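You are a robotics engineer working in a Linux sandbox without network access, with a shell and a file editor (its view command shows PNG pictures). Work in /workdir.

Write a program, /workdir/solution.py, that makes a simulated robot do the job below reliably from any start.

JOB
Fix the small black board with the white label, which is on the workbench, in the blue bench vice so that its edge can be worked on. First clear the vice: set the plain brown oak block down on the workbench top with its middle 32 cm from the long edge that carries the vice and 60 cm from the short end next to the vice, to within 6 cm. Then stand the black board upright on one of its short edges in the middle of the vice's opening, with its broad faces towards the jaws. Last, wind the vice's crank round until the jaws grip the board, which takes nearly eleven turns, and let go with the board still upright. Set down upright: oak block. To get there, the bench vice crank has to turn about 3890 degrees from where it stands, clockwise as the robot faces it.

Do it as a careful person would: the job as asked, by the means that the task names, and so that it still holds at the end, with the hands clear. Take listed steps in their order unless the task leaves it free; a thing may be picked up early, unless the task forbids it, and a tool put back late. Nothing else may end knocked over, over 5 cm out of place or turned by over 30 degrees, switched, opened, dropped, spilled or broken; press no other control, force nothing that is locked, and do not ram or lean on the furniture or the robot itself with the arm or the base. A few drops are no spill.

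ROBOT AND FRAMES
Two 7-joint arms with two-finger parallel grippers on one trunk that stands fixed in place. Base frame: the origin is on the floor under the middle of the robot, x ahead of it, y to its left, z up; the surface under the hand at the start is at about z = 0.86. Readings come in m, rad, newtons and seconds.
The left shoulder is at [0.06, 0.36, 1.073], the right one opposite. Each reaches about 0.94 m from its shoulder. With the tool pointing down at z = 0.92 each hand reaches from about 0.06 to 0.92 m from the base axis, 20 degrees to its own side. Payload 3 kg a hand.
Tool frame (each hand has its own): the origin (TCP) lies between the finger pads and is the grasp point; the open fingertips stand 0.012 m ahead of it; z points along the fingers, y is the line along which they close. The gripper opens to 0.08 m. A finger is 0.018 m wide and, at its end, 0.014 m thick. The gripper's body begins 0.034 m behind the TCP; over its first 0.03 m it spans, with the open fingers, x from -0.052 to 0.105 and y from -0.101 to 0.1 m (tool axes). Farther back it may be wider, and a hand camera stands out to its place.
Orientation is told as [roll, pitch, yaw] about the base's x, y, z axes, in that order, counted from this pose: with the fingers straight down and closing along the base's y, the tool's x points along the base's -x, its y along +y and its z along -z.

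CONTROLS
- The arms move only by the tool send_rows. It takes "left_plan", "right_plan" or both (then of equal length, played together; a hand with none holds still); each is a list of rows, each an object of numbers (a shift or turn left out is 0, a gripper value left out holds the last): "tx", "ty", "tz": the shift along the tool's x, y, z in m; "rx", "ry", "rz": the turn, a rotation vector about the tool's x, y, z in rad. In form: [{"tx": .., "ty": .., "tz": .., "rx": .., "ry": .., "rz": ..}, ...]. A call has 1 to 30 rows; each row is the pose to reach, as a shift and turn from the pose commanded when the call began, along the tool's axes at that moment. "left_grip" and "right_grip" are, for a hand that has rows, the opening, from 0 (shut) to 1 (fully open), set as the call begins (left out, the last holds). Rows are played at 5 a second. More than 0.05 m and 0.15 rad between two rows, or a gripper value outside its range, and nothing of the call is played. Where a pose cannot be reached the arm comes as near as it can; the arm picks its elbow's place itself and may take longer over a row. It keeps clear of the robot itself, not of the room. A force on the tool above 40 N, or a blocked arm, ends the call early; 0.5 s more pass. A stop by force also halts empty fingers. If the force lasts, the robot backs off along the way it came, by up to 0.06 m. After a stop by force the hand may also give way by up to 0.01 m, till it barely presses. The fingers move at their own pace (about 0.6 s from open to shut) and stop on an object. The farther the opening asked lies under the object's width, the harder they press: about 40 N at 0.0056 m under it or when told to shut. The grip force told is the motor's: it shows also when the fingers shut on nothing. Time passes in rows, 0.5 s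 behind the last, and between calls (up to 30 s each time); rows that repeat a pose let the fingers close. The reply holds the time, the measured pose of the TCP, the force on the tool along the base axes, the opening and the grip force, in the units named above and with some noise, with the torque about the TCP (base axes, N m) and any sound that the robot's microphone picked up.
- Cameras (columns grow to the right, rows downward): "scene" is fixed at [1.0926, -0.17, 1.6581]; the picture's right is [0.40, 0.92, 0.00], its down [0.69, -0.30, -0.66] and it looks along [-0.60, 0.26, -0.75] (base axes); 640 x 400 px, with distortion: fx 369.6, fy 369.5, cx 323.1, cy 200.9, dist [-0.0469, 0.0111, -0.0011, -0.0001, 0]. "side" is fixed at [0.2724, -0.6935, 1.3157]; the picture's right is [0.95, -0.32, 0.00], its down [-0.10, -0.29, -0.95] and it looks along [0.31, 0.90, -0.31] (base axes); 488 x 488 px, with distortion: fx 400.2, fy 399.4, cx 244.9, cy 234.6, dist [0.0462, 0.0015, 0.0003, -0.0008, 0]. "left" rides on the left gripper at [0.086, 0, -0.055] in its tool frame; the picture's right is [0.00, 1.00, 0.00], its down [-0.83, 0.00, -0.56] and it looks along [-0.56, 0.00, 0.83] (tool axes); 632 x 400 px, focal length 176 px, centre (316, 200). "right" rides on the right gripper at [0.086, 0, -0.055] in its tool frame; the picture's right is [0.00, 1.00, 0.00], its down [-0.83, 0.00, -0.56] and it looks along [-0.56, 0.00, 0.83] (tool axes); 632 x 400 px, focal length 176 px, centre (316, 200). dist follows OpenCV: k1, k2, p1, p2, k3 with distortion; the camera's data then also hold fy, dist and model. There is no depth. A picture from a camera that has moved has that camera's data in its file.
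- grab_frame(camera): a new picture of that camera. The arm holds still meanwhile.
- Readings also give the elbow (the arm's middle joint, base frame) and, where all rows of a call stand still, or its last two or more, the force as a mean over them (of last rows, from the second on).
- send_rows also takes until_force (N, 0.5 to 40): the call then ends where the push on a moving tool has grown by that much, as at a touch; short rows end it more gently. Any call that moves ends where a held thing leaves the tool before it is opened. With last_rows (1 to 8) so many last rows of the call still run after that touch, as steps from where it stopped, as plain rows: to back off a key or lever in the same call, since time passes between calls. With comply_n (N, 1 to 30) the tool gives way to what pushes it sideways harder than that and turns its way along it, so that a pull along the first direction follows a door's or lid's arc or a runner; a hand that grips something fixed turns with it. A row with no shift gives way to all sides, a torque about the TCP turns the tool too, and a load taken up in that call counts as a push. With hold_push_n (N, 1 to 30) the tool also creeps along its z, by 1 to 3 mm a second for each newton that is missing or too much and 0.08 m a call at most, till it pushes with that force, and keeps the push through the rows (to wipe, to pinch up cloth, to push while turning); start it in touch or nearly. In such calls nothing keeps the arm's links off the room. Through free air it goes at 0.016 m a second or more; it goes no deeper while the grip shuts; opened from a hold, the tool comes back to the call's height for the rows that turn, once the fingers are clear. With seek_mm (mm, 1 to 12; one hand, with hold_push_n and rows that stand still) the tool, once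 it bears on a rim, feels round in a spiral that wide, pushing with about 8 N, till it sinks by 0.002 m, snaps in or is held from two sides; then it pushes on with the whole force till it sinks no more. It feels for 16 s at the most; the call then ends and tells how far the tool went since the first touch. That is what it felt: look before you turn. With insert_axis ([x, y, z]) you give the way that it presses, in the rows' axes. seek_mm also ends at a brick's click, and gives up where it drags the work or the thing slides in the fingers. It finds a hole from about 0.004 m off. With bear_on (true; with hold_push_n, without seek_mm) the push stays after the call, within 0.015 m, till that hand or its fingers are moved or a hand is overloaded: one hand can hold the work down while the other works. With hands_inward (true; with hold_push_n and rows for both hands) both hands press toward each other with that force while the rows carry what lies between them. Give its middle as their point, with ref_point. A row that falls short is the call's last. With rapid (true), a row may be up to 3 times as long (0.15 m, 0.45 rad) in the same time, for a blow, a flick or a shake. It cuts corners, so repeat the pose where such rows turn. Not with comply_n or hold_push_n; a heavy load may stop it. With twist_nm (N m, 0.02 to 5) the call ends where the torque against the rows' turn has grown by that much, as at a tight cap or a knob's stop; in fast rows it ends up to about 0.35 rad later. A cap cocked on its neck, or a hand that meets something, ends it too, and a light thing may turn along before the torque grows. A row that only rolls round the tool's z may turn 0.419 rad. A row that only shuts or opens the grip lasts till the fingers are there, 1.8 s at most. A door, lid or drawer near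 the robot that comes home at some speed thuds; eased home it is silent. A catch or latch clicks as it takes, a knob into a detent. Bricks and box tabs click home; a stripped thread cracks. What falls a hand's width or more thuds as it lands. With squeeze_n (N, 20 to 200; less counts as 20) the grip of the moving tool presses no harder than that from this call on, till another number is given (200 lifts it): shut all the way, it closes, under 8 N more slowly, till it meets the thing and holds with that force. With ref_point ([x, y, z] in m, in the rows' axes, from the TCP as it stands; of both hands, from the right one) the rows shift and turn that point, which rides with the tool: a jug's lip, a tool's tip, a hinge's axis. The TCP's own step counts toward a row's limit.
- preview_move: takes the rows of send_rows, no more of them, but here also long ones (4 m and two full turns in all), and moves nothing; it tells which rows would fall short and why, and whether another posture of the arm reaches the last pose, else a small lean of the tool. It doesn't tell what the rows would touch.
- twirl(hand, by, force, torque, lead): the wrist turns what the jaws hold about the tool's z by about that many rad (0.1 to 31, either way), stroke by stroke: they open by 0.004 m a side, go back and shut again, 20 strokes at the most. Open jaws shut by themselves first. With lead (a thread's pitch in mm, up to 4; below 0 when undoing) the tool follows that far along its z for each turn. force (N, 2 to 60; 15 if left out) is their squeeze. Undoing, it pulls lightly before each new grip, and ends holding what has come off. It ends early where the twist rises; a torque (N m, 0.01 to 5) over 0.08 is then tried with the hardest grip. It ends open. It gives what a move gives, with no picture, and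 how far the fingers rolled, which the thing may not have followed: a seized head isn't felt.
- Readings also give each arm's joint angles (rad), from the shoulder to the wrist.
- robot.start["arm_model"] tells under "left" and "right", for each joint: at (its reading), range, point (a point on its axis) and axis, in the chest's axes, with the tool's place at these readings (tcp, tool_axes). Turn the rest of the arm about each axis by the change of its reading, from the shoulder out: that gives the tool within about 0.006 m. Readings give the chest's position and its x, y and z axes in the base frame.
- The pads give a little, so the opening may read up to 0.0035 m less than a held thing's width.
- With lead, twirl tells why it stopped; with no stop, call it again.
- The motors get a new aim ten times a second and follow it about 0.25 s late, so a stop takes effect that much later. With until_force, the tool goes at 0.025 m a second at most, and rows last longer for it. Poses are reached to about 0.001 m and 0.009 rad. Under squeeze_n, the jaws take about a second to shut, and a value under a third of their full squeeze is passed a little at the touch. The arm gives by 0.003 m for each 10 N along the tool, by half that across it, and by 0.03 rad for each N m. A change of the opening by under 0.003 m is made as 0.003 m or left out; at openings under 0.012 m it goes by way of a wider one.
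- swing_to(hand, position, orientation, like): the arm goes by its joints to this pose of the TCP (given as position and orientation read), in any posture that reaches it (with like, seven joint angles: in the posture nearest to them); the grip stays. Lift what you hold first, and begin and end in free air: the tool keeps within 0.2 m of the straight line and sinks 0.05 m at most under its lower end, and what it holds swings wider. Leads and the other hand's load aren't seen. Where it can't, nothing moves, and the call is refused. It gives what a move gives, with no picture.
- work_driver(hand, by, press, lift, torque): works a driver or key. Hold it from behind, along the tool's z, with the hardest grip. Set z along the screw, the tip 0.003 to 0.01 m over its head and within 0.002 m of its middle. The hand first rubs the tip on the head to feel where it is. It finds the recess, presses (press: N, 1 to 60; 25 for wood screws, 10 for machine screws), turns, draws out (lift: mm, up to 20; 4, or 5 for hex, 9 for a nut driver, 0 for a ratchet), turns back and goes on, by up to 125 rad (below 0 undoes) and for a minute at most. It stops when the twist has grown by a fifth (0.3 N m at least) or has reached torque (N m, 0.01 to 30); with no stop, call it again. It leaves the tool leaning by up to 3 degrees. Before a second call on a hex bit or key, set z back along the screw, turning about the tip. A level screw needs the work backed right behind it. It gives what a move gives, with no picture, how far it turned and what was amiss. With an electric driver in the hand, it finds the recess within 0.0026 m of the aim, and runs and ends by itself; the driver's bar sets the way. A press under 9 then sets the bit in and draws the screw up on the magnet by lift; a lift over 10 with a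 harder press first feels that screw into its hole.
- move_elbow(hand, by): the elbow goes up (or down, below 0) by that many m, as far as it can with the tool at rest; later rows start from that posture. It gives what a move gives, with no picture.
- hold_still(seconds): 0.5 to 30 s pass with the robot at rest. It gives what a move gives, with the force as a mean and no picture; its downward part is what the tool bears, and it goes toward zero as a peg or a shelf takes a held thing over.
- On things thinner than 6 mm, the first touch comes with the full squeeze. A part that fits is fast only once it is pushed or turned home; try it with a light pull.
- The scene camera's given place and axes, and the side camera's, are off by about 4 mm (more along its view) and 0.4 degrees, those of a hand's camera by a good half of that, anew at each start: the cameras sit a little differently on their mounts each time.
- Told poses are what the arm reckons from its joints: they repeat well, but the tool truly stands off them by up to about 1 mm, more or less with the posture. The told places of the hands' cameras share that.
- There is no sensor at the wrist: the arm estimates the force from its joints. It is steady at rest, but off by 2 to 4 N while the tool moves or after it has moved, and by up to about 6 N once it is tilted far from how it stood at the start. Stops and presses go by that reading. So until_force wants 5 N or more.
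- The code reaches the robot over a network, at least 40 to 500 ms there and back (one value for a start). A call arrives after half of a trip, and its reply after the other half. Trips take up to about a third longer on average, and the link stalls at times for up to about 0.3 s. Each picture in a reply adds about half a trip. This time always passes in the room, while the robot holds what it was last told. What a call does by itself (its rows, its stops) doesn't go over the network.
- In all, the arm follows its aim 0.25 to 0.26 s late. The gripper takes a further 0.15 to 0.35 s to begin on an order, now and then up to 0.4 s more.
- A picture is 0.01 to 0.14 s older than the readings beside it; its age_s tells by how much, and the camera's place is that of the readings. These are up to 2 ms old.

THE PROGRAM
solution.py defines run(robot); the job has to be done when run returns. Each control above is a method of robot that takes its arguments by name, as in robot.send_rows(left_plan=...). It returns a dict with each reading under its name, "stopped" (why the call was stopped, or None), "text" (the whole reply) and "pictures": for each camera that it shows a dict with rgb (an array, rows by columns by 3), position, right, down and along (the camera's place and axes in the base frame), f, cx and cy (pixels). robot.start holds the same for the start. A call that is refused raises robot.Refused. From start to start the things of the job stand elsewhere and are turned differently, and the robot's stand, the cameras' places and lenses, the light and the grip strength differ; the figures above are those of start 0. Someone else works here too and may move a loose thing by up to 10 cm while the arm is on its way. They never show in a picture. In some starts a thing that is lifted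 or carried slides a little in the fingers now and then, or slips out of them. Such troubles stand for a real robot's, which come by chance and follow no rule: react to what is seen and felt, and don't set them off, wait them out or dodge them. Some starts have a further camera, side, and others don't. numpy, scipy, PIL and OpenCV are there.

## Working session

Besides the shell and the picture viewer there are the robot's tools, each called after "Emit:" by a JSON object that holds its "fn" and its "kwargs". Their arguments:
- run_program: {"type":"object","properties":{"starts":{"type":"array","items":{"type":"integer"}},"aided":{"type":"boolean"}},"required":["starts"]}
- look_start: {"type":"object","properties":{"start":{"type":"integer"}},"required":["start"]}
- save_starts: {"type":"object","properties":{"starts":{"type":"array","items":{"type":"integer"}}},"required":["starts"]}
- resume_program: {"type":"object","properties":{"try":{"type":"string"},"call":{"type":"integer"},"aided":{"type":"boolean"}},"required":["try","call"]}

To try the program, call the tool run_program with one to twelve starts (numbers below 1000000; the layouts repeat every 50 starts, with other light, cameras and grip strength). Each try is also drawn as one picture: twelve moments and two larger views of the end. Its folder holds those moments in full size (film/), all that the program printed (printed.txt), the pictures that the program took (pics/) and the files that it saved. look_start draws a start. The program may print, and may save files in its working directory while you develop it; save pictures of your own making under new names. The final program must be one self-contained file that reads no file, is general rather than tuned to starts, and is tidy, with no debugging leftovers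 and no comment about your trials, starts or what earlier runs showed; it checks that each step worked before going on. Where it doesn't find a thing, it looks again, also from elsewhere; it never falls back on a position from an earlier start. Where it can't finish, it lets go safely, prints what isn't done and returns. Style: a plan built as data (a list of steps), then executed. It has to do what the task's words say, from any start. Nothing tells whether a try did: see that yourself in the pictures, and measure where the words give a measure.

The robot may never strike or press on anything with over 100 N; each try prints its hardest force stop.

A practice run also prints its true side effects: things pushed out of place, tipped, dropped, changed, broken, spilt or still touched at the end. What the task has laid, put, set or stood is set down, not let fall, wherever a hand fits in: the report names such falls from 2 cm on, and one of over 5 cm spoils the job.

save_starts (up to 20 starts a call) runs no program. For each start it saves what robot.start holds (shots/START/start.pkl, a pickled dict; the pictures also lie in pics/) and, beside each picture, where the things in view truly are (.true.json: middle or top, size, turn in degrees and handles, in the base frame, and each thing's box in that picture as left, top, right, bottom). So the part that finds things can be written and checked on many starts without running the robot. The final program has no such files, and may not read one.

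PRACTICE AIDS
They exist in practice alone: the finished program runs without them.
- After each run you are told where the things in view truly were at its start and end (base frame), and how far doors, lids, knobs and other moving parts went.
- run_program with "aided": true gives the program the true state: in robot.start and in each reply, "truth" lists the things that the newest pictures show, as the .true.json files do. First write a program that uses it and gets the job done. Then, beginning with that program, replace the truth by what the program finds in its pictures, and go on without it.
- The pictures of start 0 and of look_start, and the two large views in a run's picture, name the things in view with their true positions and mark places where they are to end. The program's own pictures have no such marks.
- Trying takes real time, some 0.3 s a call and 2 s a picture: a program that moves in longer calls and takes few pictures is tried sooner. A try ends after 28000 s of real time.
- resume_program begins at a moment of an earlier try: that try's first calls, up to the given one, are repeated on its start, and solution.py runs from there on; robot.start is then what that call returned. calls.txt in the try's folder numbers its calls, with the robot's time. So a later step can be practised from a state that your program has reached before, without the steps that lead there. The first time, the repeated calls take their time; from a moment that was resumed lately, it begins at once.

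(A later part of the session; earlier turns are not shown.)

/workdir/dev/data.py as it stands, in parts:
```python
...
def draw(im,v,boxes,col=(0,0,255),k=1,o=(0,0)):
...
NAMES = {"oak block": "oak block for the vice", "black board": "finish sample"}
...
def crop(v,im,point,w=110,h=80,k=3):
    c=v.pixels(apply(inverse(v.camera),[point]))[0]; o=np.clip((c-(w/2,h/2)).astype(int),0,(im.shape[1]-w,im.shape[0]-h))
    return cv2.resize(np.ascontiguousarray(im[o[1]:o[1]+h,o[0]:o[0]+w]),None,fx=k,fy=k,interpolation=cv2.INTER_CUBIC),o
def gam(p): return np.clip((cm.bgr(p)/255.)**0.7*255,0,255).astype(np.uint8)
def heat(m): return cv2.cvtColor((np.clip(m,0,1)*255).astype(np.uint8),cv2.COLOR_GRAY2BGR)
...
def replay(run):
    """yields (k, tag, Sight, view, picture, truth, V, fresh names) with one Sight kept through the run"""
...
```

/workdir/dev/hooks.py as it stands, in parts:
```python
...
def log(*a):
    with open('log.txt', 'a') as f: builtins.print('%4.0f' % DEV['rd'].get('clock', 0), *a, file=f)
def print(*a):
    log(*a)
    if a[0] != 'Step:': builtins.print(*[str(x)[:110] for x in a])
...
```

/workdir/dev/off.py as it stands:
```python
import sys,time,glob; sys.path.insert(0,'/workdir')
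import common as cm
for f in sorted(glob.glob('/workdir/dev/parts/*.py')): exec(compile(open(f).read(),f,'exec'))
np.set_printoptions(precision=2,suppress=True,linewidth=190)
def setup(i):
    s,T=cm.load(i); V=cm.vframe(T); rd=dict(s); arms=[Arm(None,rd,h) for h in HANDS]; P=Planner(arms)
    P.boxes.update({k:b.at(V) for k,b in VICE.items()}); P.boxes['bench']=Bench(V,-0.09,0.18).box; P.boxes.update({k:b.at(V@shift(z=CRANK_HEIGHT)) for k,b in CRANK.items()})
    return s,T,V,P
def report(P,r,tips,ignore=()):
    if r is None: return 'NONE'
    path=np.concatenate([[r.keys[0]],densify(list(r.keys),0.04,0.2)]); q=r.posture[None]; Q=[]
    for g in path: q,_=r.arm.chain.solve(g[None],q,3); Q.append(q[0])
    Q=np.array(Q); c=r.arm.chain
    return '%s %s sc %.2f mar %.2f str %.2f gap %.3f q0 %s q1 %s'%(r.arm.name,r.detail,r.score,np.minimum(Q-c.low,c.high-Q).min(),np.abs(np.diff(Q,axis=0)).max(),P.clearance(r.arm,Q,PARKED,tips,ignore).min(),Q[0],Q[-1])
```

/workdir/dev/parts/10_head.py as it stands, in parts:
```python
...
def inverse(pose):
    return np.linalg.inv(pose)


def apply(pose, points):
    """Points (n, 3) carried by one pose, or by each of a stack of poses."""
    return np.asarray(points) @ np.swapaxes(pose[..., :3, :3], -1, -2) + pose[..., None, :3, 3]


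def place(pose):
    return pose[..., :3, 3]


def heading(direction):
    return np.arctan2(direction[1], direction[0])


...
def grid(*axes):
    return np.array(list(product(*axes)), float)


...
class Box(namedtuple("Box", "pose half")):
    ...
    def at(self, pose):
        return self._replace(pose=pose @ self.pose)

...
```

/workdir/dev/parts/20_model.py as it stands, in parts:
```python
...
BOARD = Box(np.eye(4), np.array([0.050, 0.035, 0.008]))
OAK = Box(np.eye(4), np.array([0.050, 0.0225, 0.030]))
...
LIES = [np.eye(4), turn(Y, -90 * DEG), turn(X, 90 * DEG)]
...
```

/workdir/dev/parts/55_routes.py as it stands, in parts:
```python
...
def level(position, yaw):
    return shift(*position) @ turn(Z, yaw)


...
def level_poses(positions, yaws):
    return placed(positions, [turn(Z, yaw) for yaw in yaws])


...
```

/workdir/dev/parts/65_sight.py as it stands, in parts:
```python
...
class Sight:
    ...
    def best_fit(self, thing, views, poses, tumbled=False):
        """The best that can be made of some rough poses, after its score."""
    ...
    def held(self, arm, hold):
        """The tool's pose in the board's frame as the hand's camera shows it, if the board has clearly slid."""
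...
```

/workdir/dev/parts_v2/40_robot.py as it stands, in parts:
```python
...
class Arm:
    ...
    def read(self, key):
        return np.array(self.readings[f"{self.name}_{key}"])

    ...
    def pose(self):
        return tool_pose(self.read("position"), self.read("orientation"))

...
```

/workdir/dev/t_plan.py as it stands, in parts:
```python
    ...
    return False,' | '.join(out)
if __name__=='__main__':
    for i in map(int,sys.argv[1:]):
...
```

View /workdir/v/a.png

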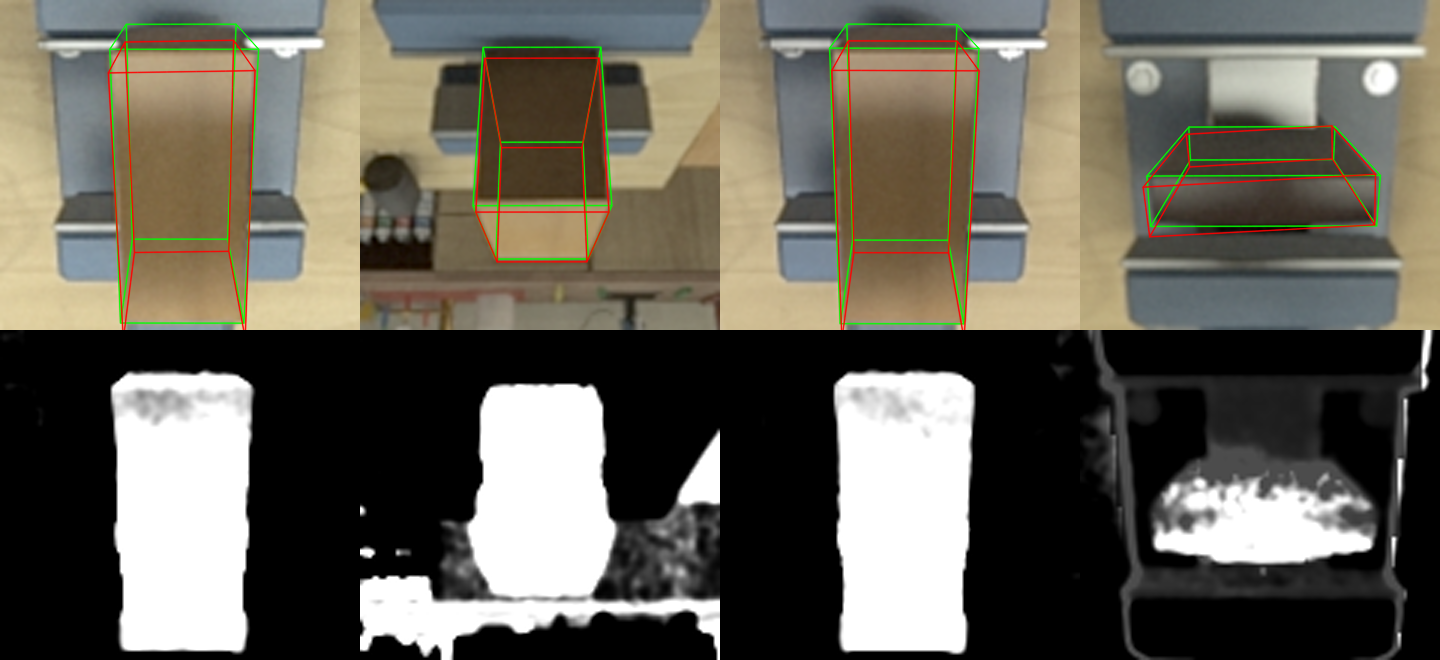

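Emit:
{"fn": "run_program", "kwargs": {"starts": [23,6,10,11,12,15,16,17], "aided": true}}

```text
start 23: the program ran to its end; ended at 172 s after 88 calls; force stops 0; side effects: none; picture: runs/011_start23/film.png
truly, at the start (base frame, m): oak block for the vice middle [0.785, -0.049, 1.01], turned -45.0 degrees; assembly bench middle [0.333, -0.827, 0.43], turned -45.0 degrees; finish sample middle [0.595, -0.289, 0.868], turned -75.0 degrees; vice throat top [0.785, -0.049, 0.93], turned -45.0 degrees; bench vice crank middle [0.639, 0.034, 0.9], turned to 0.0 degrees (shut 0.0, open 4680.0); bench vice moving jaw middle [0.742, -0.006, 0.939], slid to 0.0 (shut 0.0, open 0.078); drawer side with dowels first dowel middle [0.375, -0.459, 0.901], slid to 0.0 (shut 0.0, open 0.016); drawer side with dowels second dowel middle [0.46, -0.544, 0.901], slid to 0.0 (shut 0.0, open 0.016); drawer side with dowels middle [0.417, -0.502, 0.875], turned -45.0 degrees
truly, at the end (base frame, m): oak block for the vice middle [0.646, -0.509, 0.89], turned -90.0 degrees; assembly bench middle [0.333, -0.827, 0.43], turned -45.0 degrees; finish sample middle [0.785, -0.051, 0.98], turned -135.0 degrees; vice throat top [0.785, -0.049, 0.93], turned -45.0 degrees; bench vice crank middle [0.639, 0.034, 0.9], turned to 0.0 degrees (shut 0.0, open 4680.0); bench vice moving jaw middle [0.742, -0.006, 0.939], slid to 0.0 (shut 0.0, open 0.078)
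truly, parts that move: bench vice crank turns from 0 (shut) to 4680 (open) degrees: 0 at the start, 0 to 0 on the way, 0 at the end; bench vice moving jaw slides from 0 (shut) to 78 (open) mm: 0 at the start, 0 to 0 on the way, 0 at the end; drawer side with dowels first dowel slides from 0 (shut) to 16 (open) mm: 0 at the start, 0 to 0 on the way, 0 at the end; drawer side with dowels second dowel slides from 0 (shut) to 16 (open) mm: 0 at the start, 0 to 0 on the way, 0 at the end; first bar clamp spindle slides from 0 (shut) to 20 (open) mm: 0 at the start, 0 to 0 on the way, 0 at the end; first bar clamp sliding jaw slides from 0 (shut) to 160 (open) mm: -0 at the start, -0 to -0 on the way, -0 at the end; first bar clamp screw handle turns from 0 (shut) to 2880 (open) degrees: 0 at the start, 0 to 0 on the way, 0 at the end; first butt hinge leaf turns from 0 (shut) to 175 (open) degrees: 0 at the start, 0 to 0 on the way, 0 at the end
Trouble: the right arm ended 495 mm short (stopped in row 1 (right hand): the held thing left the tool; the commanded p
Trouble: the right arm ended 278 mm short (stopped in row 5 (right hand): the held thing left the tool; the commanded p
Trouble: the right arm ended 216 mm short (stopped in row 7 (right hand): the held thing left the tool; the commanded p
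The board stands gripped in the vice, and the oak block is at its place.

start 6: the program ran to its end; ended at 454 s after 171 calls; force stops 0; side effects: vice block tipped; picture: runs/011_start6/film.png
truly, at the start (base frame, m): oak block for the vice middle [0.59, 0.27, 1.01], turned 0.0 degrees; assembly bench middle [0.82, -0.6, 0.43], turned 0.0 degrees; finish sample middle [0.851, 0.197, 0.868], turned 153.0 degrees; vice throat top [0.59, 0.27, 0.93], turned 0.0 degrees; bench vice crank middle [0.428, 0.226, 0.9], turned to 0.0 degrees (shut 0.0, open 4680.0); bench vice moving jaw middle [0.529, 0.27, 0.939], slid to 0.0 (shut 0.0, open 0.078)
truly, at the end (base frame, m): oak block for the vice middle [0.815, -0.156, 0.89], turned -1.0 degrees; assembly bench middle [0.82, -0.6, 0.43], turned 0.0 degrees; finish sample middle [0.716, 0.168, 0.895], turned -154.0 degrees; vice throat top [0.59, 0.27, 0.93], turned 0.0 degrees; bench vice crank middle [0.428, 0.226, 0.9], turned to 0.0 degrees (shut 0.0, open 4680.0); bench vice moving jaw middle [0.529, 0.27, 0.939], slid to 0.0 (shut 0.0, open 0.078); rubber mallet middle [1.03, 0.048, 0.889], turned 90.0 degrees
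truly, parts that move: bench vice crank turns from 0 (shut) to 4680 (open) degrees: 0 at the start, 0 to 0 on the way, 0 at the end; bench vice moving jaw slides from 0 (shut) to 78 (open) mm: 0 at the start, 0 to 0 on the way, 0 at the end; batten with started nails first nail slides from 0 (shut) to 20 (open) mm: 0 at the start, 0 to 0 on the way, 0 at the end; drawer side with dowels first dowel slides from 0 (shut) to 16 (open) mm: 0 at the start, 0 to 0 on the way, 0 at the end; drawer side with dowels second dowel slides from 0 (shut) to 16 (open) mm: 0 at the start, 0 to 0 on the way, 0 at the end; first bar clamp spindle slides from 0 (shut) to 20 (open) mm: 0 at the start, 0 to 0 on the way, 0 at the end; first bar clamp sliding jaw slides from 0 (shut) to 160 (open) mm: -0 at the start, -0 to -0 on the way, -0 at the end; first bar clamp screw handle turns from 0 (shut) to 2880 (open) degrees: 0 at the start, 0 to 0 on the way, 0 at the end
Trouble: the right arm ended 302 mm short (stopped in row 12 (right hand): the held thing left the tool; the commanded 
Trouble: the right arm ended 167 mm short (stopped in row 11 (right hand): the held thing left the tool; the commanded 
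Trouble: no arm has a clear way to take the black board
Trouble: no arm has a clear way to take the black board
Trouble: no arm has a clear way to take the black board
Trouble: no arm has a clear way to take the black board
Trouble: no arm has a clear way to take the black board
Not done: stand the black board in the vice

start 10: the program ran to its end; ended at 154 s after 77 calls; force stops 0; side effects: none; picture: runs/011_start10/film.png
truly, at the start (base frame, m): oak block for the vice middle [0.59, 0.22, 1.01], turned 0.0 degrees; assembly bench middle [0.82, -0.65, 0.43], turned 0.0 degrees; finish sample middle [0.707, -0.209, 0.868], turned -82.0 degrees; vice throat top [0.59, 0.22, 0.93], turned 0.0 degrees; bench vice crank middle [0.428, 0.176, 0.9], turned to 0.0 degrees (shut 0.0, open 4680.0); bench vice moving jaw middle [0.529, 0.22, 0.939], slid to 0.0 (shut 0.0, open 0.078); drawer side with dowels first dowel middle [0.59, -0.36, 0.901], slid to 0.0 (shut 0.0, open 0.016); drawer side with dowels second dowel middle [0.71, -0.36, 0.901], slid to 0.0 (shut 0.0, open 0.016); drawer side with dowels middle [0.65, -0.36, 0.875], turned 0.0 degrees
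truly, at the end (base frame, m): oak block for the vice middle [0.835, -0.18, 0.89], turned 0.0 degrees; assembly bench middle [0.82, -0.65, 0.43], turned 0.0 degrees; finish sample middle [0.593, 0.22, 0.98], turned 87.0 degrees; vice throat top [0.59, 0.22, 0.93], turned 0.0 degrees; bench vice crank middle [0.428, 0.176, 0.9], turned to 0.0 degrees (shut 0.0, open 4680.0); bench vice moving jaw middle [0.529, 0.22, 0.939], slid to 0.0 (shut 0.0, open 0.078)
truly, parts that move: bench vice crank turns from 0 (shut) to 4680 (open) degrees: 0 at the start, 0 to 0 on the way, 0 at the end; bench vice moving jaw slides from 0 (shut) to 78 (open) mm: 0 at the start, 0 to 0 on the way, 0 at the end; drawer side with dowels first dowel slides from 0 (shut) to 16 (open) mm: 0 at the start, 0 to 0 on the way, 0 at the end; drawer side with dowels second dowel slides from 0 (shut) to 16 (open) mm: 0 at the start, 0 to 0 on the way, 0 at the end; batten with started nails first nail slides from 0 (shut) to 20 (open) mm: 0 at the start, 0 to 0 on the way, 0 at the end; batten with started nails second nail slides from 0 (shut) to 20 (open) mm: 0 at the start, 0 to 0 on the way, 0 at the end; batten with started nails third nail slides from 0 (shut) to 20 (open) mm: 0 at the start, 0 to 0 on the way, 0 at the end; first bar clamp spindle slides from 0 (shut) to 20 (open) mm: 0 at the start, 0 to 0 on the way, 0 at the end
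Trouble: the right arm ended 260 mm short (stopped in row 13 (right hand): the held thing left the tool; the commanded 
Trouble: the fingers did not come down freely round the black board
The board stands gripped in the vice, and the oak block is at its place.

start 11: the program ran to its end; ended at 159 s after 66 calls; force stops 0; side effects: none; picture: runs/011_start11/film.png
truly, at the start (base frame, m): oak block for the vice middle [0.59, 0.22, 1.01], turned 0.0 degrees; assembly bench middle [0.82, -0.65, 0.43], turned 0.0 degrees; finish sample middle [0.56, -0.179, 0.868], turned 70.0 degrees; vice throat top [0.59, 0.22, 0.93], turned 0.0 degrees; bench vice crank middle [0.428, 0.176, 0.9], turned to 0.0 degrees (shut 0.0, open 4680.0); bench vice moving jaw middle [0.529, 0.22, 0.939], slid to 0.0 (shut 0.0, open 0.078); drawer side with dowels first dowel middle [0.59, -0.36, 0.901], slid to 0.0 (shut 0.0, open 0.016); drawer side with dowels second dowel middle [0.71, -0.36, 0.901], slid to 0.0 (shut 0.0, open 0.016); drawer side with dowels middle [0.65, -0.36, 0.875], turned 0.0 degrees
truly, at the end (base frame, m): oak block for the vice middle [0.816, -0.204, 0.89], turned 0.0 degrees; assembly bench middle [0.82, -0.65, 0.43], turned 0.0 degrees; finish sample middle [0.59, 0.218, 0.98], turned -90.0 degrees; vice throat top [0.59, 0.22, 0.93], turned 0.0 degrees; bench vice crank middle [0.428, 0.176, 0.9], turned to 0.0 degrees (shut 0.0, open 4680.0); bench vice moving jaw middle [0.529, 0.22, 0.939], slid to 0.0 (shut 0.0, open 0.078)
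truly, parts that move: bench vice crank turns from 0 (shut) to 4680 (open) degrees: 0 at the start, 0 to 0 on the way, 0 at the end; bench vice moving jaw slides from 0 (shut) to 78 (open) mm: 0 at the start, 0 to 0 on the way, 0 at the end; drawer side with dowels first dowel slides from 0 (shut) to 16 (open) mm: 0 at the start, 0 to 0 on the way, 0 at the end; drawer side with dowels second dowel slides from 0 (shut) to 16 (open) mm: 0 at the start, 0 to 0 on the way, 0 at the end; batten with started nails first nail slides from 0 (shut) to 20 (open) mm: 0 at the start, 0 to 0 on the way, 0 at the end; first bar clamp spindle slides from 0 (shut) to 20 (open) mm: 0 at the start, 0 to 0 on the way, 0 at the end; first bar clamp sliding jaw slides from 0 (shut) to 160 (open) mm: -0 at the start, -0 to -0 on the way, -0 at the end; first bar clamp screw handle turns from 0 (shut) to 2880 (open) degrees: 0 at the start, 0 to 0 on the way, 0 at the end
The board stands gripped in the vice, and the oak block is at its place.

start 12: the program ran to its end; ended at 286 s after 88 calls; force stops 0; side effects: none; picture: runs/011_start12/film.png
truly, at the start (base frame, m): oak block for the vice middle [0.59, 0.27, 1.01], turned 0.0 degrees; assembly bench middle [0.82, -0.6, 0.43], turned 0.0 degrees; finish sample middle [0.662, -0.093, 0.868], turned -40.0 degrees; vice throat top [0.59, 0.27, 0.93], turned 0.0 degrees; bench vice crank middle [0.428, 0.226, 0.9], turned to 0.0 degrees (shut 0.0, open 4680.0); bench vice moving jaw middle [0.529, 0.27, 0.939], slid to 0.0 (shut 0.0, open 0.078); drawer side with dowels first dowel middle [0.59, -0.31, 0.901], slid to 0.0 (shut 0.0, open 0.016)
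truly, at the end (base frame, m): oak block for the vice middle [0.817, -0.154, 0.89], turned 44.0 degrees; assembly bench middle [0.82, -0.6, 0.43], turned 0.0 degrees; finish sample middle [0.596, 0.267, 0.965], turned 180.0 degrees; vice throat top [0.59, 0.27, 0.93], turned 0.0 degrees; bench vice crank middle [0.428, 0.226, 0.9], turned to 0.0 degrees (shut 0.0, open 4680.0); bench vice moving jaw middle [0.529, 0.27, 0.939], slid to 0.0 (shut 0.0, open 0.078); digital level switch middle [0.575, -0.83, 0.92], turned to -0.0 degrees (shut 0.0, open 50.0)
truly, parts that move: bench vice crank turns from 0 (shut) to 4680 (open) degrees: 0 at the start, 0 to 0 on the way, 0 at the end; bench vice moving jaw slides from 0 (shut) to 78 (open) mm: 0 at the start, 0 to 0 on the way, 0 at the end; drawer side with dowels first dowel slides from 0 (shut) to 16 (open) mm: 0 at the start, 0 to 0 on the way, 0 at the end; drawer side with dowels second dowel slides from 0 (shut) to 16 (open) mm: 0 at the start, 0 to 0 on the way, 0 at the end; digital level switch turns from 0 (shut) to 50 (open) degrees: -0 at the start, -0 to -0 on the way, -0 at the end; first bar clamp spindle slides from 0 (shut) to 20 (open) mm: 0 at the start, 0 to 0 on the way, 0 at the end; first bar clamp sliding jaw slides from 0 (shut) to 160 (open) mm: -0 at the start, -0 to -0 on the way, -0 at the end; first bar clamp screw handle turns from 0 (shut) to 2880 (open) degrees: 0 at the start, 0 to 0 on the way, 0 at the end
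Trouble: no arm has a clear way to take the black board
Trouble: no arm has a clear way to take the black board
Trouble: no arm has a clear way to take the black board
Trouble: no arm has a clear way to take the black board
Trouble: no arm has a clear way to take the black board
Trouble: no arm has a clear way to take the black board
Not done: stand the black board in the vice

start 15: the program ran to its end; ended at 85 s after 41 calls; force stops 0; side effects: none; picture: runs/011_start15/film.png
truly, at the start (base frame, m): oak block for the vice middle [0.608, -0.226, 1.01], turned -45.0 degrees; assembly bench middle [0.156, -1.004, 0.43], turned -45.0 degrees; finish sample middle [0.669, -0.482, 0.868], turned 73.0 degrees; vice throat top [0.608, -0.226, 0.93], turned -45.0 degrees; bench vice crank middle [0.463, -0.143, 0.9], turned to 0.0 degrees (shut 0.0, open 4680.0); bench vice moving jaw middle [0.565, -0.183, 0.939], slid to 0.0 (shut 0.0, open 0.078); drawer side with dowels first dowel middle [0.198, -0.636, 0.901], slid to 0.0 (shut 0.0, open 0.016)
truly, at the end (base frame, m): oak block for the vice middle [0.471, -0.686, 0.89], turned -45.0 degrees; assembly bench middle [0.156, -1.004, 0.43], turned -45.0 degrees; finish sample middle [0.606, -0.223, 0.98], turned -136.0 degrees; vice throat top [0.608, -0.226, 0.93], turned -45.0 degrees; bench vice crank middle [0.463, -0.143, 0.9], turned to 0.0 degrees (shut 0.0, open 4680.0); bench vice moving jaw middle [0.565, -0.183, 0.939], slid to 0.0 (shut 0.0, open 0.078)
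truly, parts that move: bench vice crank turns from 0 (shut) to 4680 (open) degrees: 0 at the start, 0 to 0 on the way, 0 at the end; bench vice moving jaw slides from 0 (shut) to 78 (open) mm: 0 at the start, 0 to 0 on the way, 0 at the end; drawer side with dowels first dowel slides from 0 (shut) to 16 (open) mm: 0 at the start, 0 to 0 on the way, 0 at the end; drawer side with dowels second dowel slides from 0 (shut) to 16 (open) mm: 0 at the start, 0 to 0 on the way, 0 at the end; first bar clamp spindle slides from 0 (shut) to 20 (open) mm: 0 at the start, 0 to 0 on the way, 0 at the end; first bar clamp screw handle turns from 0 (shut) to 2880 (open) degrees: 0 at the start, 0 to 0 on the way, 0 at the end
The board stands gripped in the vice, and the oak block is at its place.

start 16: the program ran to its end; ended at 144 s after 58 calls; force stops 0; side effects: none; picture: runs/011_start16/film.png
truly, at the start (base frame, m): oak block for the vice middle [0.59, 0.27, 1.01], turned 0.0 degrees; assembly bench middle [0.82, -0.6, 0.43], turned 0.0 degrees; finish sample middle [0.803, 0.052, 0.868], turned -67.0 degrees; vice throat top [0.59, 0.27, 0.93], turned 0.0 degrees; bench vice crank middle [0.428, 0.226, 0.9], turned to 0.0 degrees (shut 0.0, open 4680.0); bench vice moving jaw middle [0.529, 0.27, 0.939], slid to 0.0 (shut 0.0, open 0.078); drawer side with dowels first dowel middle [0.59, -0.31, 0.901], slid to 0.0 (shut 0.0, open 0.016); drawer side with dowels second dowel middle [0.71, -0.31, 0.901], slid to 0.0 (shut 0.0, open 0.016); drawer side with dowels middle [0.65, -0.31, 0.875], turned 0.0 degrees
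truly, at the end (base frame, m): oak block for the vice middle [0.82, -0.152, 0.89], turned 0.0 degrees; assembly bench middle [0.82, -0.6, 0.43], turned 0.0 degrees; finish sample middle [0.59, 0.271, 0.98], turned 91.0 degrees; vice throat top [0.59, 0.27, 0.93], turned 0.0 degrees; bench vice crank middle [0.428, 0.226, 0.9], turned to 0.0 degrees (shut 0.0, open 4680.0); bench vice moving jaw middle [0.529, 0.27, 0.939], slid to 0.0 (shut 0.0, open 0.078)
truly, parts that move: bench vice crank turns from 0 (shut) to 4680 (open) degrees: 0 at the start, 0 to 0 on the way, 0 at the end; bench vice moving jaw slides from 0 (shut) to 78 (open) mm: 0 at the start, 0 to 0 on the way, 0 at the end; drawer side with dowels first dowel slides from 0 (shut) to 16 (open) mm: 0 at the start, 0 to 0 on the way, 0 at the end; drawer side with dowels second dowel slides from 0 (shut) to 16 (open) mm: 0 at the start, 0 to 0 on the way, 0 at the end; batten with started nails first nail slides from 0 (shut) to 20 (open) mm: 0 at the start, 0 to 0 on the way, 0 at the end; first bar clamp spindle slides from 0 (shut) to 20 (open) mm: 0 at the start, 0 to 0 on the way, 0 at the end; first bar clamp sliding jaw slides from 0 (shut) to 160 (open) mm: -0 at the start, -0 to -0 on the way, -0 at the end; first bar clamp screw handle turns from 0 (shut) to 2880 (open) degrees: 0 at the start, 0 to 0 on the way, 0 at the end
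The board stands gripped in the vice, and the oak block is at its place.

start 17: the program ran to its end; ended at 124 s after 50 calls; force stops 0; side effects: none; picture: runs/011_start17/film.png
truly, at the start (base frame, m): oak block for the vice middle [0.714, -0.12, 1.01], turned -45.0 degrees; assembly bench middle [0.262, -0.898, 0.43], turned -45.0 degrees; finish sample middle [0.65, -0.257, 0.868], turned 132.0 degrees; vice throat top [0.714, -0.12, 0.93], turned -45.0 degrees; bench vice crank middle [0.569, -0.037, 0.9], turned to 0.0 degrees (shut 0.0, open 4680.0); bench vice moving jaw middle [0.671, -0.077, 0.939], slid to 0.0 (shut 0.0, open 0.078); drawer side with dowels first dowel middle [0.304, -0.53, 0.901], slid to 0.0 (shut 0.0, open 0.016)
truly, at the end (base frame, m): oak block for the vice middle [0.574, -0.579, 0.89], turned -46.0 degrees; assembly bench middle [0.262, -0.898, 0.43], turned -45.0 degrees; finish sample middle [0.715, -0.121, 0.98], turned -131.0 degrees; vice throat top [0.714, -0.12, 0.93], turned -45.0 degrees; bench vice crank middle [0.569, -0.037, 0.9], turned to 0.0 degrees (shut 0.0, open 4680.0); bench vice moving jaw middle [0.671, -0.077, 0.939], slid to 0.0 (shut 0.0, open 0.078)
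truly, parts that move: bench vice crank turns from 0 (shut) to 4680 (open) degrees: 0 at the start, 0 to 0 on the way, 0 at the end; bench vice moving jaw slides from 0 (shut) to 78 (open) mm: 0 at the start, 0 to 0 on the way, 0 at the end; drawer side with dowels first dowel slides from 0 (shut) to 16 (open) mm: 0 at the start, 0 to 0 on the way, 0 at the end; drawer side with dowels second dowel slides from 0 (shut) to 16 (open) mm: 0 at the start, 0 to 0 on the way, 0 at the end; first bar clamp screw handle turns from 0 (shut) to 2880 (open) degrees: 0 at the start, 0 to 0 on the way, 0 at the end; first bar clamp spindle slides from 0 (shut) to 20 (open) mm: 0 at the start, 0 to 0 on the way, 0 at the end
The board stands gripped in the vice, and the oak block is at its place.
```

```bash
cd /workdir && cat > lg.sh <<'EOF'
#!/bin/bash
sed 's/np.float64//g; s/array//g; s/  */ /g; s/\[ /[/g; s/ \]/]/g; s/\.\([] ,]\)/\1/g' runs/$1/log.txt | grep -v 'Step:\| vice \| bench \| stroke \|   stop' | cut -c1-${W:-140} | sed -n "${2:-1},${3:-200}p"
EOF
chmod +x lg.sh; echo == 6; ./lg.sh 011_start6 5 60; echo == 12; ./lg.sh 011_start12 5 36
```

```text
== 6
 13 find1 g3 bla [263.3 -73.1 8] up [0 0 1] fit 0.88 | truth [261 -73 8] tilt 0 err 2.3 dyaw 0.4
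 13 route carry/move_oak right score 0.08 (([225, -425, 30]), -1)
 38 check g4 oak [3.4 -0.8 150] up [0 0 1] fit 0.67 | truth [0 0 150] tilt 0 err 3.4 dyaw -1.1
 53 stop right stopped in row 12 (right hand): the held thing left the tool [0.637 0.082 1] 0.0 ['heard: thud']
 53 Trouble: the right arm ended 302 mm short (stopped in row 12 (right hand): the held thing left the tool; the commanded pose is now the m
 59 route view/search right score 0.08 [0.0, 0.35]
 61 find1 g5 oak [68.3 -318.9 30] up [0 0 1] fit 0.78 | truth [69 -317 30] tilt 180 err 2.0 
 61 route carry/move_oak right score 0.21 (([225, -425, 30]), -1)
 75 check g6 oak [69.9 -317.5 30] up [0 0 1] fit 0.76 | truth [69 -317 30] tilt 180 err 1.0 
 92 set down 0.0 mm above
 97 check g7 oak [225.3 -426 30] up [0 0 1] fit 0.67 | truth [225 -426 30] tilt 180 err 0.3 
 97 route slide_board/stand_board left score 0.11 [[[186.0, -138.0, 8.0], [108.0, -204.0, 8.0]], 0.35, -0.26, 0]
 115 check g8 bla [259.9 -73.5 8] up [0 0 1] fit 0.75 | truth [261 -73 8] tilt 0 err 1.2 dyaw 0.2
 128 check g9 bla [112.5 -202.3 8] up [0 0 1] fit 0.78 | truth [114 -202 8] tilt 0 err 1.5 dyaw 0.4
 128 route carry/stand_board right score -0.16 (([-1, -0, 120]), 55)
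 141 check g10 bla [114 -202.3 8] up [0 0 1] fit 0.80 | truth [114 -202 8] tilt 0 err 0.3 dyaw 0.3
 156 stop right stopped in row 11 (right hand): the held thing left the tool [0.65 0.119 1.061] 0.0198 []
 156 Trouble: the right arm ended 167 mm short (stopped in row 11 (right hand): the held thing left the tool; the commanded pose is now the 
 160 route view/search left score 0.22 [0.0, 0.0]
 172 find1 g11 bla [126.9 -102.6 35] up [0 1 0] fit 0.70 | truth [126 -102 35] tilt 90 err 1.1 
 172 route view/search left score 0.07 [-0.44, 0.0]
 174 find2 g12 bla [125.5 -102.5 35] up [-0 1 0] fit 0.65 | truth [126 -102 35] tilt 90 err 0.7 
 174 Trouble: no arm has a clear way to take the black board
 174 route view/search left score 0.08 [0.0, 0.35]
 184 find1 g13 bla [126.4 -103.2 35] up [0 1 0] fit 0.66 | truth [126 -102 35] tilt 90 err 1.3 
 184 route view/search left score 0.24 [0.0, 0.0]
 188 find2 g14 bla [409.5 -93.9 50] up [1 0 0] fit 0.44 | truth [126 -102 35] tilt 90 err 284.0 BIG
 188 route view/search left score -0.30 [0.79, 0.35]
 192 find3 g15 bla [126.5 -102.4 35] up [-0 1 0] fit 0.39 | truth [126 -102 35] tilt 90 err 0.7 
 192 route view/search left score 0.08 [0.0, 0.35]
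 201 find1 g16 bla [129.2 -602.7 8] up [0 0 1] fit 0.39 | truth [126 -102 35] tilt 90 err 501.4 BIG
 201 route view/search right score 0.20 [0.0, 0.0]
 213 find2 g17 bla [127 -103 35] up [0 1 0] fit 0.22 | truth [126 -102 35] tilt 90 err 1.4 
 213 route view/search left score 0.23 [0.0, 0.0]
 224 find3 g18 bla [446.5 -91.5 8] up [0 0 1] fit 0.27 | truth [126 -102 35] tilt 90 err 321.8 BIG
 224 route view/search left score 0.07 [0.0, 0.35]
 233 find1 g19 bla [126.7 -102.5 35] up [0 1 0] fit 0.64 | truth [126 -102 35] tilt 90 err 0.8 
 233 route view/search left score 0.23 [0.0, 0.0]
 238 find2 g20 bla [126 -102.6 35] up [-0 1 0] fit 0.54 | truth [126 -102 35] tilt 90 err 0.6 
 238 route view/search left score 0.20 [0.0, 0.0]
 243 find3 g21 bla [125.8 -103 35] up [-0 1 0] fit 0.60 | truth [126 -102 35] tilt 90 err 1.0 
 243 Trouble: no arm has a clear way to take the black board
 243 route view/search left score 0.06 [0.0, 0.35]
 257 find1 g22 bla [126.5 -102.6 35] up [0 1 0] fit 0.67 | truth [126 -102 35] tilt 90 err 0.7 
 257 route view/search left score 0.24 [0.0, 0.0]
 260 find2 g23 bla [408.1 -94.1 50] up [1 0 0] fit 0.41 | truth [126 -102 35] tilt 90 err 282.6 BIG
 260 route view/search left score -0.27 [0.79, 0.35]
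 264 find3 g24 bla [446.2 -94.4 8] up [0 0 1] fit 0.31 | truth [126 -102 35] tilt 90 err 321.4 BIG
 264 route view/search left score 0.08 [0.0, 0.35]
 272 find1 g25 bla [128.3 -601.1 8] up [0 0 1] fit 0.39 | truth [126 -102 35] tilt 90 err 499.8 BIG
 272 route view/search right score 0.20 [0.0, 0.0]
 283 find2 g26 bla [127.4 -102.6 35] up [0 1 0] fit 0.22 | truth [126 -102 35] tilt 90 err 1.5 
 283 route view/search left score 0.23 [0.0, 0.0]
 294 find3 g27 bla [446.3 -92.2 8] up [0 0 1] fit 0.27 | truth [126 -102 35] tilt 90 err 321.6 BIG
 294 route view/search left score 0.07 [0.0, 0.35]
 302 find1 g28 bla [126.8 -102.6 35] up [0 1 0] fit 0.67 | truth [126 -102 35] tilt 90 err 1.0 
== 12
 10 find1 g3 bla [72.5 -363.3 8] up [0 0 1] fit 0.63 | truth [72 -363 8] tilt 0 err 0.5 dyaw 0.1
 10 route carry/move_oak right score 0.07 (([229, -423, 30]), 45)
 27 check g4 oak [1.6 0.5 150] up [0 0 1] fit 0.62 | truth [0 0 150] tilt 0 err 1.7 dyaw -0.2
 49 set down -0.1 mm above
 53 check g5 oak [226.5 -424.3 30] up [0 0 1] fit 0.61 | truth [227 -424 30] tilt 0 err 0.6 dyaw 0.2
 53 route carry/stand_board right score -0.17 (([0, -0, 120]), -140)
 57 check g6 bla [71.4 -362.5 8] up [0 0 1] fit 0.61 | truth [72 -363 8] tilt 0 err 0.7 dyaw 0.1
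 74 held g7 ('CHANGE', ([-1.9, 0 , 3]), ([-0 , -9.6, -0])) ('err', ([-3.2, 0.2, -1.7]), 90, 80) 0.0696 30.4
 80 set down -0.6 mm above
 84 CHECKFAIL g8 bla [-18.6 -1.2 120] up [1 0 0] fit 0.10 | truth [6 -3 105] tilt 35 err 28.9 BIG
 84 route view/<genexpr> left score 0.20 [0.0, 0.0]
 96 CHECKFAIL g9 bla [20.9 -11.1 120] up [1 -0 0] fit 0.34 | truth [6 -3 105] tilt 35 err 22.6 BIG
 96 route view/<genexpr> left score 0.20 [0.0, 0.0]
 101 CHECKFAIL g10 bla [19.4 11 120] up [1 0 0] fit 0.29 | truth [6 -3 105] tilt 35 err 24.5 BIG
 101 route view/search left score 0.24 [0.0, 0.0]
 104 find1 g11 bla [27.4 -2.3 120] up [1 -0 0] fit 0.55 | truth [6 -3 105] tilt 35 err 26.1 BIG
 104 route view/search left score 0.23 [0.0, 0.0]
 107 find2 g12 bla [5.7 -4.2 105] up [-0 1 0] fit 0.46 | truth [6 -3 105] tilt 35 err 1.2 
 107 route view/search left score 0.20 [0.0, 0.0]
 112 find3 g13 bla [6 -2.6 103.3] up [0.58 0.08 0.81] fit 0.77 | truth [6 -3 105] tilt 35 err 1.7 
 112 Trouble: no arm has a clear way to take the black board
 112 route view/search left score 0.24 [0.0, 0.0]
 137 find1 g14 bla [-2.4 -16 120] up [1 0 0] fit 0.54 | truth [6 -3 105] tilt 35 err 21.6 BIG
 137 route view/search left score 0.23 [0.0, 0.0]
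 140 find2 g15 bla [6.8 -5.2 105] up [-0 1 0] fit 0.40 | truth [6 -3 105] tilt 35 err 2.3 
 140 route view/search left score 0.20 [0.0, 0.0]
 145 find3 g16 bla [4.8 -2.2 103] up [0.57 0.1 0.82] fit 0.76 | truth [6 -3 105] tilt 35 err 2.5 
 145 Trouble: no arm has a clear way to take the black board
 145 route view/search left score 0.23 [0.0, 0.0]
 172 find1 g17 bla [27.2 -1.1 120] up [1 0 0] fit 0.59 | truth [6 -3 105] tilt 35 err 26.1 BIG
 172 route view/search left score 0.23 [0.0, 0.0]
 175 find2 g18 bla [6.5 -2.2 105] up [-0 1 0] fit 0.44 | truth [6 -3 105] tilt 35 err 0.9 
```

```bash
cd /workdir && for s in 23 10; do echo == $s; W=125 ./lg.sh 011_start$s 6 60 | grep -v 'route view\|Trouble: the right'; done; grep -h 'held\|set down' runs/011_start{11,15,16,17}/log.txt | sed 's/np.float64//g; s/array//g; s/  */ /g' | cut -c1-120
```

```text
== 23
 19 route carry/move_oak right score 0.08 (([227, -425, 30]), -45)
 28 check g4 oak [0.8 0.6 150] up [0 0 1] fit 0.69 | truth [0 0 150] tilt 0 err 1.0 dyaw 0.4
 38 stop right stopped in row 1 (right hand): the held thing left the tool; [0.786 -0.05 1.06] 0.0 []
 44 stop right [0.771 -0.037 1.19] 0.08 ['right hand out of reach, approached as far as the arm can: row 7 (row 7: the arm is
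 55 find1 g5 oak [8.6 14.7 150] up [0 0 1] fit 0.71 | truth [4.2 15.6 150] tilt 0 err 4.5 dyaw 0.1
 55 route carry/move_oak right score -0.01 (([227, -425, 30]), -48)
 70 check g6 oak [5.5 16.2 150] up [0 0 1] fit 0.71 | truth [4.2 15.6 150] tilt 0 err 1.4 dyaw 0.1
 93 set down -0.1 mm above
 97 check g7 oak [226.6 -423 30] up [0 0 1] fit 0.68 | truth [227 -423.6 30] tilt 0 err 0.7 dyaw 0.2
 97 route carry/stand_board right score -0.09 (([1, -2, 120]), 30)
 101 check g8 bla [35.8 -304 8] up [0 0 1] fit 0.78 | truth [35.4 -304.1 8] tilt 0 err 0.4 dyaw -0.0
 114 stop right stopped in row 5 (right hand): the held thing left the tool; [0.641 -0.254 0.959] 0.0074 []
 119 find1 g9 bla [20 -271.4 8] up [0 0 1] fit 0.77 | truth [19.8 -271.5 8] tilt 0 err 0.3 dyaw -0.3
 119 route carry/stand_board right score -0.10 (([1, -2, 120]), 36)
 123 check g10 bla [20.6 -270.8 8] up [0 0 1] fit 0.79 | truth [19.8 -271.5 8] tilt 0 err 1.0 dyaw -0.3
 136 stop right stopped in row 7 (right hand): the held thing left the tool; [0.678 -0.205 0.975] 0.0278 []
 142 find1 g11 bla [27.9 -195.3 8] up [0 0 1] fit 0.77 | truth [27.6 -195.9 8] tilt 0 err 0.6 dyaw 0.2
 142 route carry/stand_board right score -0.05 (([1, -2, 120]), 5)
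 145 check g12 bla [27.8 -195.2 8] up [0 0 1] fit 0.66 | truth [27.6 -195.9 8] tilt 0 err 0.7 dyaw 0.4
 160 held g13 same ('err', ([-0.9, 0.3, 1]), 90, 90) 0.0694 44.3
 167 set down 0.4 mm above
 171 check g14 bla [4.6 -1.6 120] up [-1 -0 0] fit 0.66 | truth [1.4 -1.4 120] tilt 90 err 3.2 
 171 The board stands gripped in the vice, and the oak block is at its place.
== 10
 11 route carry/move_oak right score 0.08 (([247, -402, 30]), 0)
 38 check g4 oak [2.9 -0.1 150] up [0 0 1] fit 0.67 | truth [0 0 150] tilt 0 err 2.9 dyaw -0.6
 60 set down 0.0 mm above
 64 check g5 oak [245.4 -400 30] up [0 0 1] fit 0.76 | truth [245 -400 30] tilt 0 err 0.4 dyaw 0.2
 64 route slide_board/stand_board right score 0.26 [[[90.0, -414.0, 8.0], [64.0, -399.0, 8.0]], 4.54, 0.0, 0]
 75 check g6 bla [115.7 -429.1 8] up [0 0 1] fit 0.60 | truth [117 -429 8] tilt 0 err 1.3 dyaw -0.3
 85 check g7 bla [65.5 -400.6 8] up [0 0 1] fit 0.61 | truth [67 -401 8] tilt 0 err 1.5 dyaw 0.2
 85 route carry/stand_board right score -0.35 (([1, 1, 120]), 82)
 88 check g8 bla [67.2 -401.5 8] up [0 0 1] fit 0.81 | truth [67 -401 8] tilt 0 err 0.5 dyaw 0.2
 102 stop right stopped in row 13 (right hand): the held thing left the tool [0.639 -0.005 0.968] 0.0 []
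 109 find1 g9 bla [66.1 -255.8 8] up [0 0 1] fit 0.85 | truth [66 -255 8] tilt 0 err 0.8 dyaw 0.8
 109 route carry/stand_board right score -0.08 (([1, 1, 120]), 33)
 112 check g10 bla [66.1 -255.4 8] up [0 0 1] fit 0.76 | truth [66 -255 8] tilt 0 err 0.4 dyaw 0.0
 117 Trouble: the fingers did not come down freely round the black board
 120 find1 g11 bla [108.5 -335.9 8] up [0 0 1] fit 0.74 | truth [108 -335 8] tilt 0 err 1.0 dyaw -0.5
 120 route carry/stand_board right score -0.27 (([1, 1, 120]), -146)
 126 check g12 bla [106.2 -334.7 8] up [0 0 1] fit 0.70 | truth [108 -335 8] tilt 0 err 1.9 dyaw -0.5
 143 held g13 same ('err', ([-0.3, 1.2, 1.3]), 90, 90) 0.0695 31.2
 150 set down 1.8 mm above
 154 check g14 bla [5.5 -0.2 120] up [1 0 0] fit 0.68 | truth [3 0 120] tilt 90 err 2.5 
 154 The board stands gripped in the vice, and the oak block is at its place.
 120 set down 0.1 mm above
 146 held g16 same ('err', ([-0.4, 1.2, 0.7]), 90, 90) 0.0693 41.4
 153 set down 0.5 mm above
 47 set down 0.0 mm above
 73 held g7 ('CHANGE', ([ 0.7, 0. , -8.6]), ([0. , 5.7, 0. ])) ('err', ([ 3.1, -0.5, -0.2]), 96, 84) 0.0695 28.5
 80 set down 0.2 mm above
 65 set down 0.0 mm above
 132 held g9 same ('err', ([-0.1, 0.3, -1.4]), 90, 90) 0.0697 21.0
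 139 set down -1.3 mm above
 57 set down -0.1 mm above
 109 held g9 ('CHANGE', ([-1.5, 0. , 5. ]), ([ 0. , 6.5, -0. ])) ('err', ([-4.9, 0.2, 2. ]), 91, 83) 0.0696 26.7
 118 set down 3.3 mm above
```

```bash
cd /workdir && cat > dev/faces.py <<'EOF'
import sys; sys.path.insert(0,'/workdir/dev')
from data import *
def face(v,rgb,P,half,axis,sign,res=0.0005):
    a,b=[k for k in range(3) if k!=axis]
    g=grid(np.arange(-half[a],half[a],res),np.arange(-half[b],half[b],res)); pts=np.zeros((len(g),3)); pts[:,a],pts[:,b]=g.T; pts[:,axis]=sign*half[axis]
    im,seen=v.read(rgb.astype(np.float32),apply(P,pts)); return im.reshape(len(np.arange(-half[a],half[a],res)),-1,3)
EOF
cat > /tmp/a.py <<'EOF'
import sys; sys.path.insert(0,'dev')
from faces import *
ims=[]
for run,ks in (('011_start6',(4,6,7)),('011_start15',(4,5)),('011_start16',(4,5))):
    for k,tag,S,v,p,T,V,fresh in replay(run):
        if k not in ks: continue
        t=T[NAMES['oak block']]; P=level(t['centre'],np.radians(t['yaw']))
        S.poses['oak block']=None
        sc,P=S.best_fit('oak block',[v],level_poses([t['centre']],np.radians(np.arange(0,180,10))))
        f=face(v,p['rgb'],P,OAK.half,2,1); g=np.log(f.mean(2)+5); hp=cv2.GaussianBlur(g,(0,0),1.5)-cv2.GaussianBlur(g,(0,0),8)
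        print(run,k,sc,t['tilt'],t['yaw'],hp[20:-20,15:-15].std())
        ims.append(cv2.resize(np.vstack([np.clip(f[...,::-1]*1.3,0,255).astype(np.uint8),heat(0.5+hp*15)]),None,fx=2,fy=2))
cv2.imwrite('v/a.png',np.hstack(ims))
EOF
python /tmp/a.py
```

```text
011_start6 4 0.6743617174102039 0 0.0 0.04202173
011_start6 6 0.7567563871058022 180 1.0 0.05015647
011_start6 7 0.6760266932045541 180 -1.0 0.038007848
011_start15 4 0.4808677580298447 0 -45.0 0.054583583
011_start15 5 0.7366929403165492 0 -45.0 0.043714274
011_start16 4 0.6758333066614662 0 0.0 0.027256614
011_start16 5 0.6798653951505336 0 0.0 0.018826533
```

View /workdir/v/a.png

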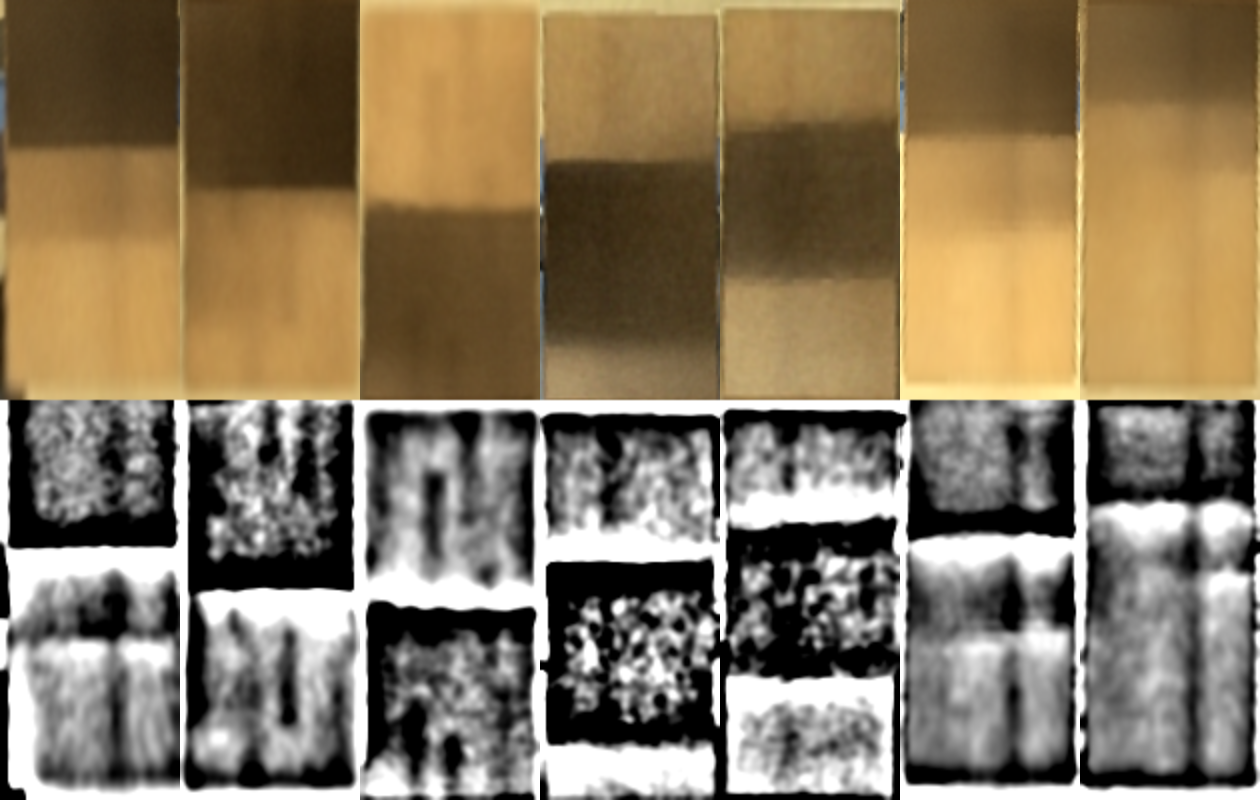

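```bash
cd /workdir && cat > dev/t_held.py <<'EOF'
import sys; sys.path.insert(0,'/workdir/dev')
from data import *
def held_cases():
    for f in sorted(glob.glob('/workdir/runs/0*/g_*held.pkl')):
        run=f.split('/')[-2]; kk=int(f.split('/')[-1][2:4])
        if run<'009': continue
        for k,tag,S,v,p,T,V,fresh in replay(run):
            if k==kk:
                t=T['finish sample']; arm=S.arms[tag.split('_')[0]]; y=arm.pose[:3,1]
                R=level(t['centre'],heading(y)-np.pi/2)@LIES[1]
                yield run,k,S,v,p,arm,R,t,V; break
if __name__=='__main__':
    ims=[]
    for run,k,S,v,p,arm,R,t,V in held_cases():
        if run[-7:] not in ('start12','start17','start15','start16'): continue
        print(run,k,t['tilt'],t['yaw'],(1000*place(inverse(R)@v.camera)).round())
        im,o=crop(v,gam(p),place(R),220,250,2); draw(im,v,[BOARD.at(R)],(0,255,0),2,o)
        h,_=crop(v,heat(v.likeness['black board']),place(R),220,250,2); ims.append(np.vstack([im,h]))
    cv2.imwrite('v/a.png',cv2.resize(np.hstack(ims),None,fx=0.85,fy=0.85))
EOF
python dev/t_held.py
```

```text
011_start12 7 90 -95.0 [ -4.  -0. 100.]
011_start15 7 96 -47.0 [ -3.   1. 109.]
011_start16 9 90 -128.0 [-8. -2. 99.]
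011_start17 9 91 -77.0 [ -5.   2. 108.]
```

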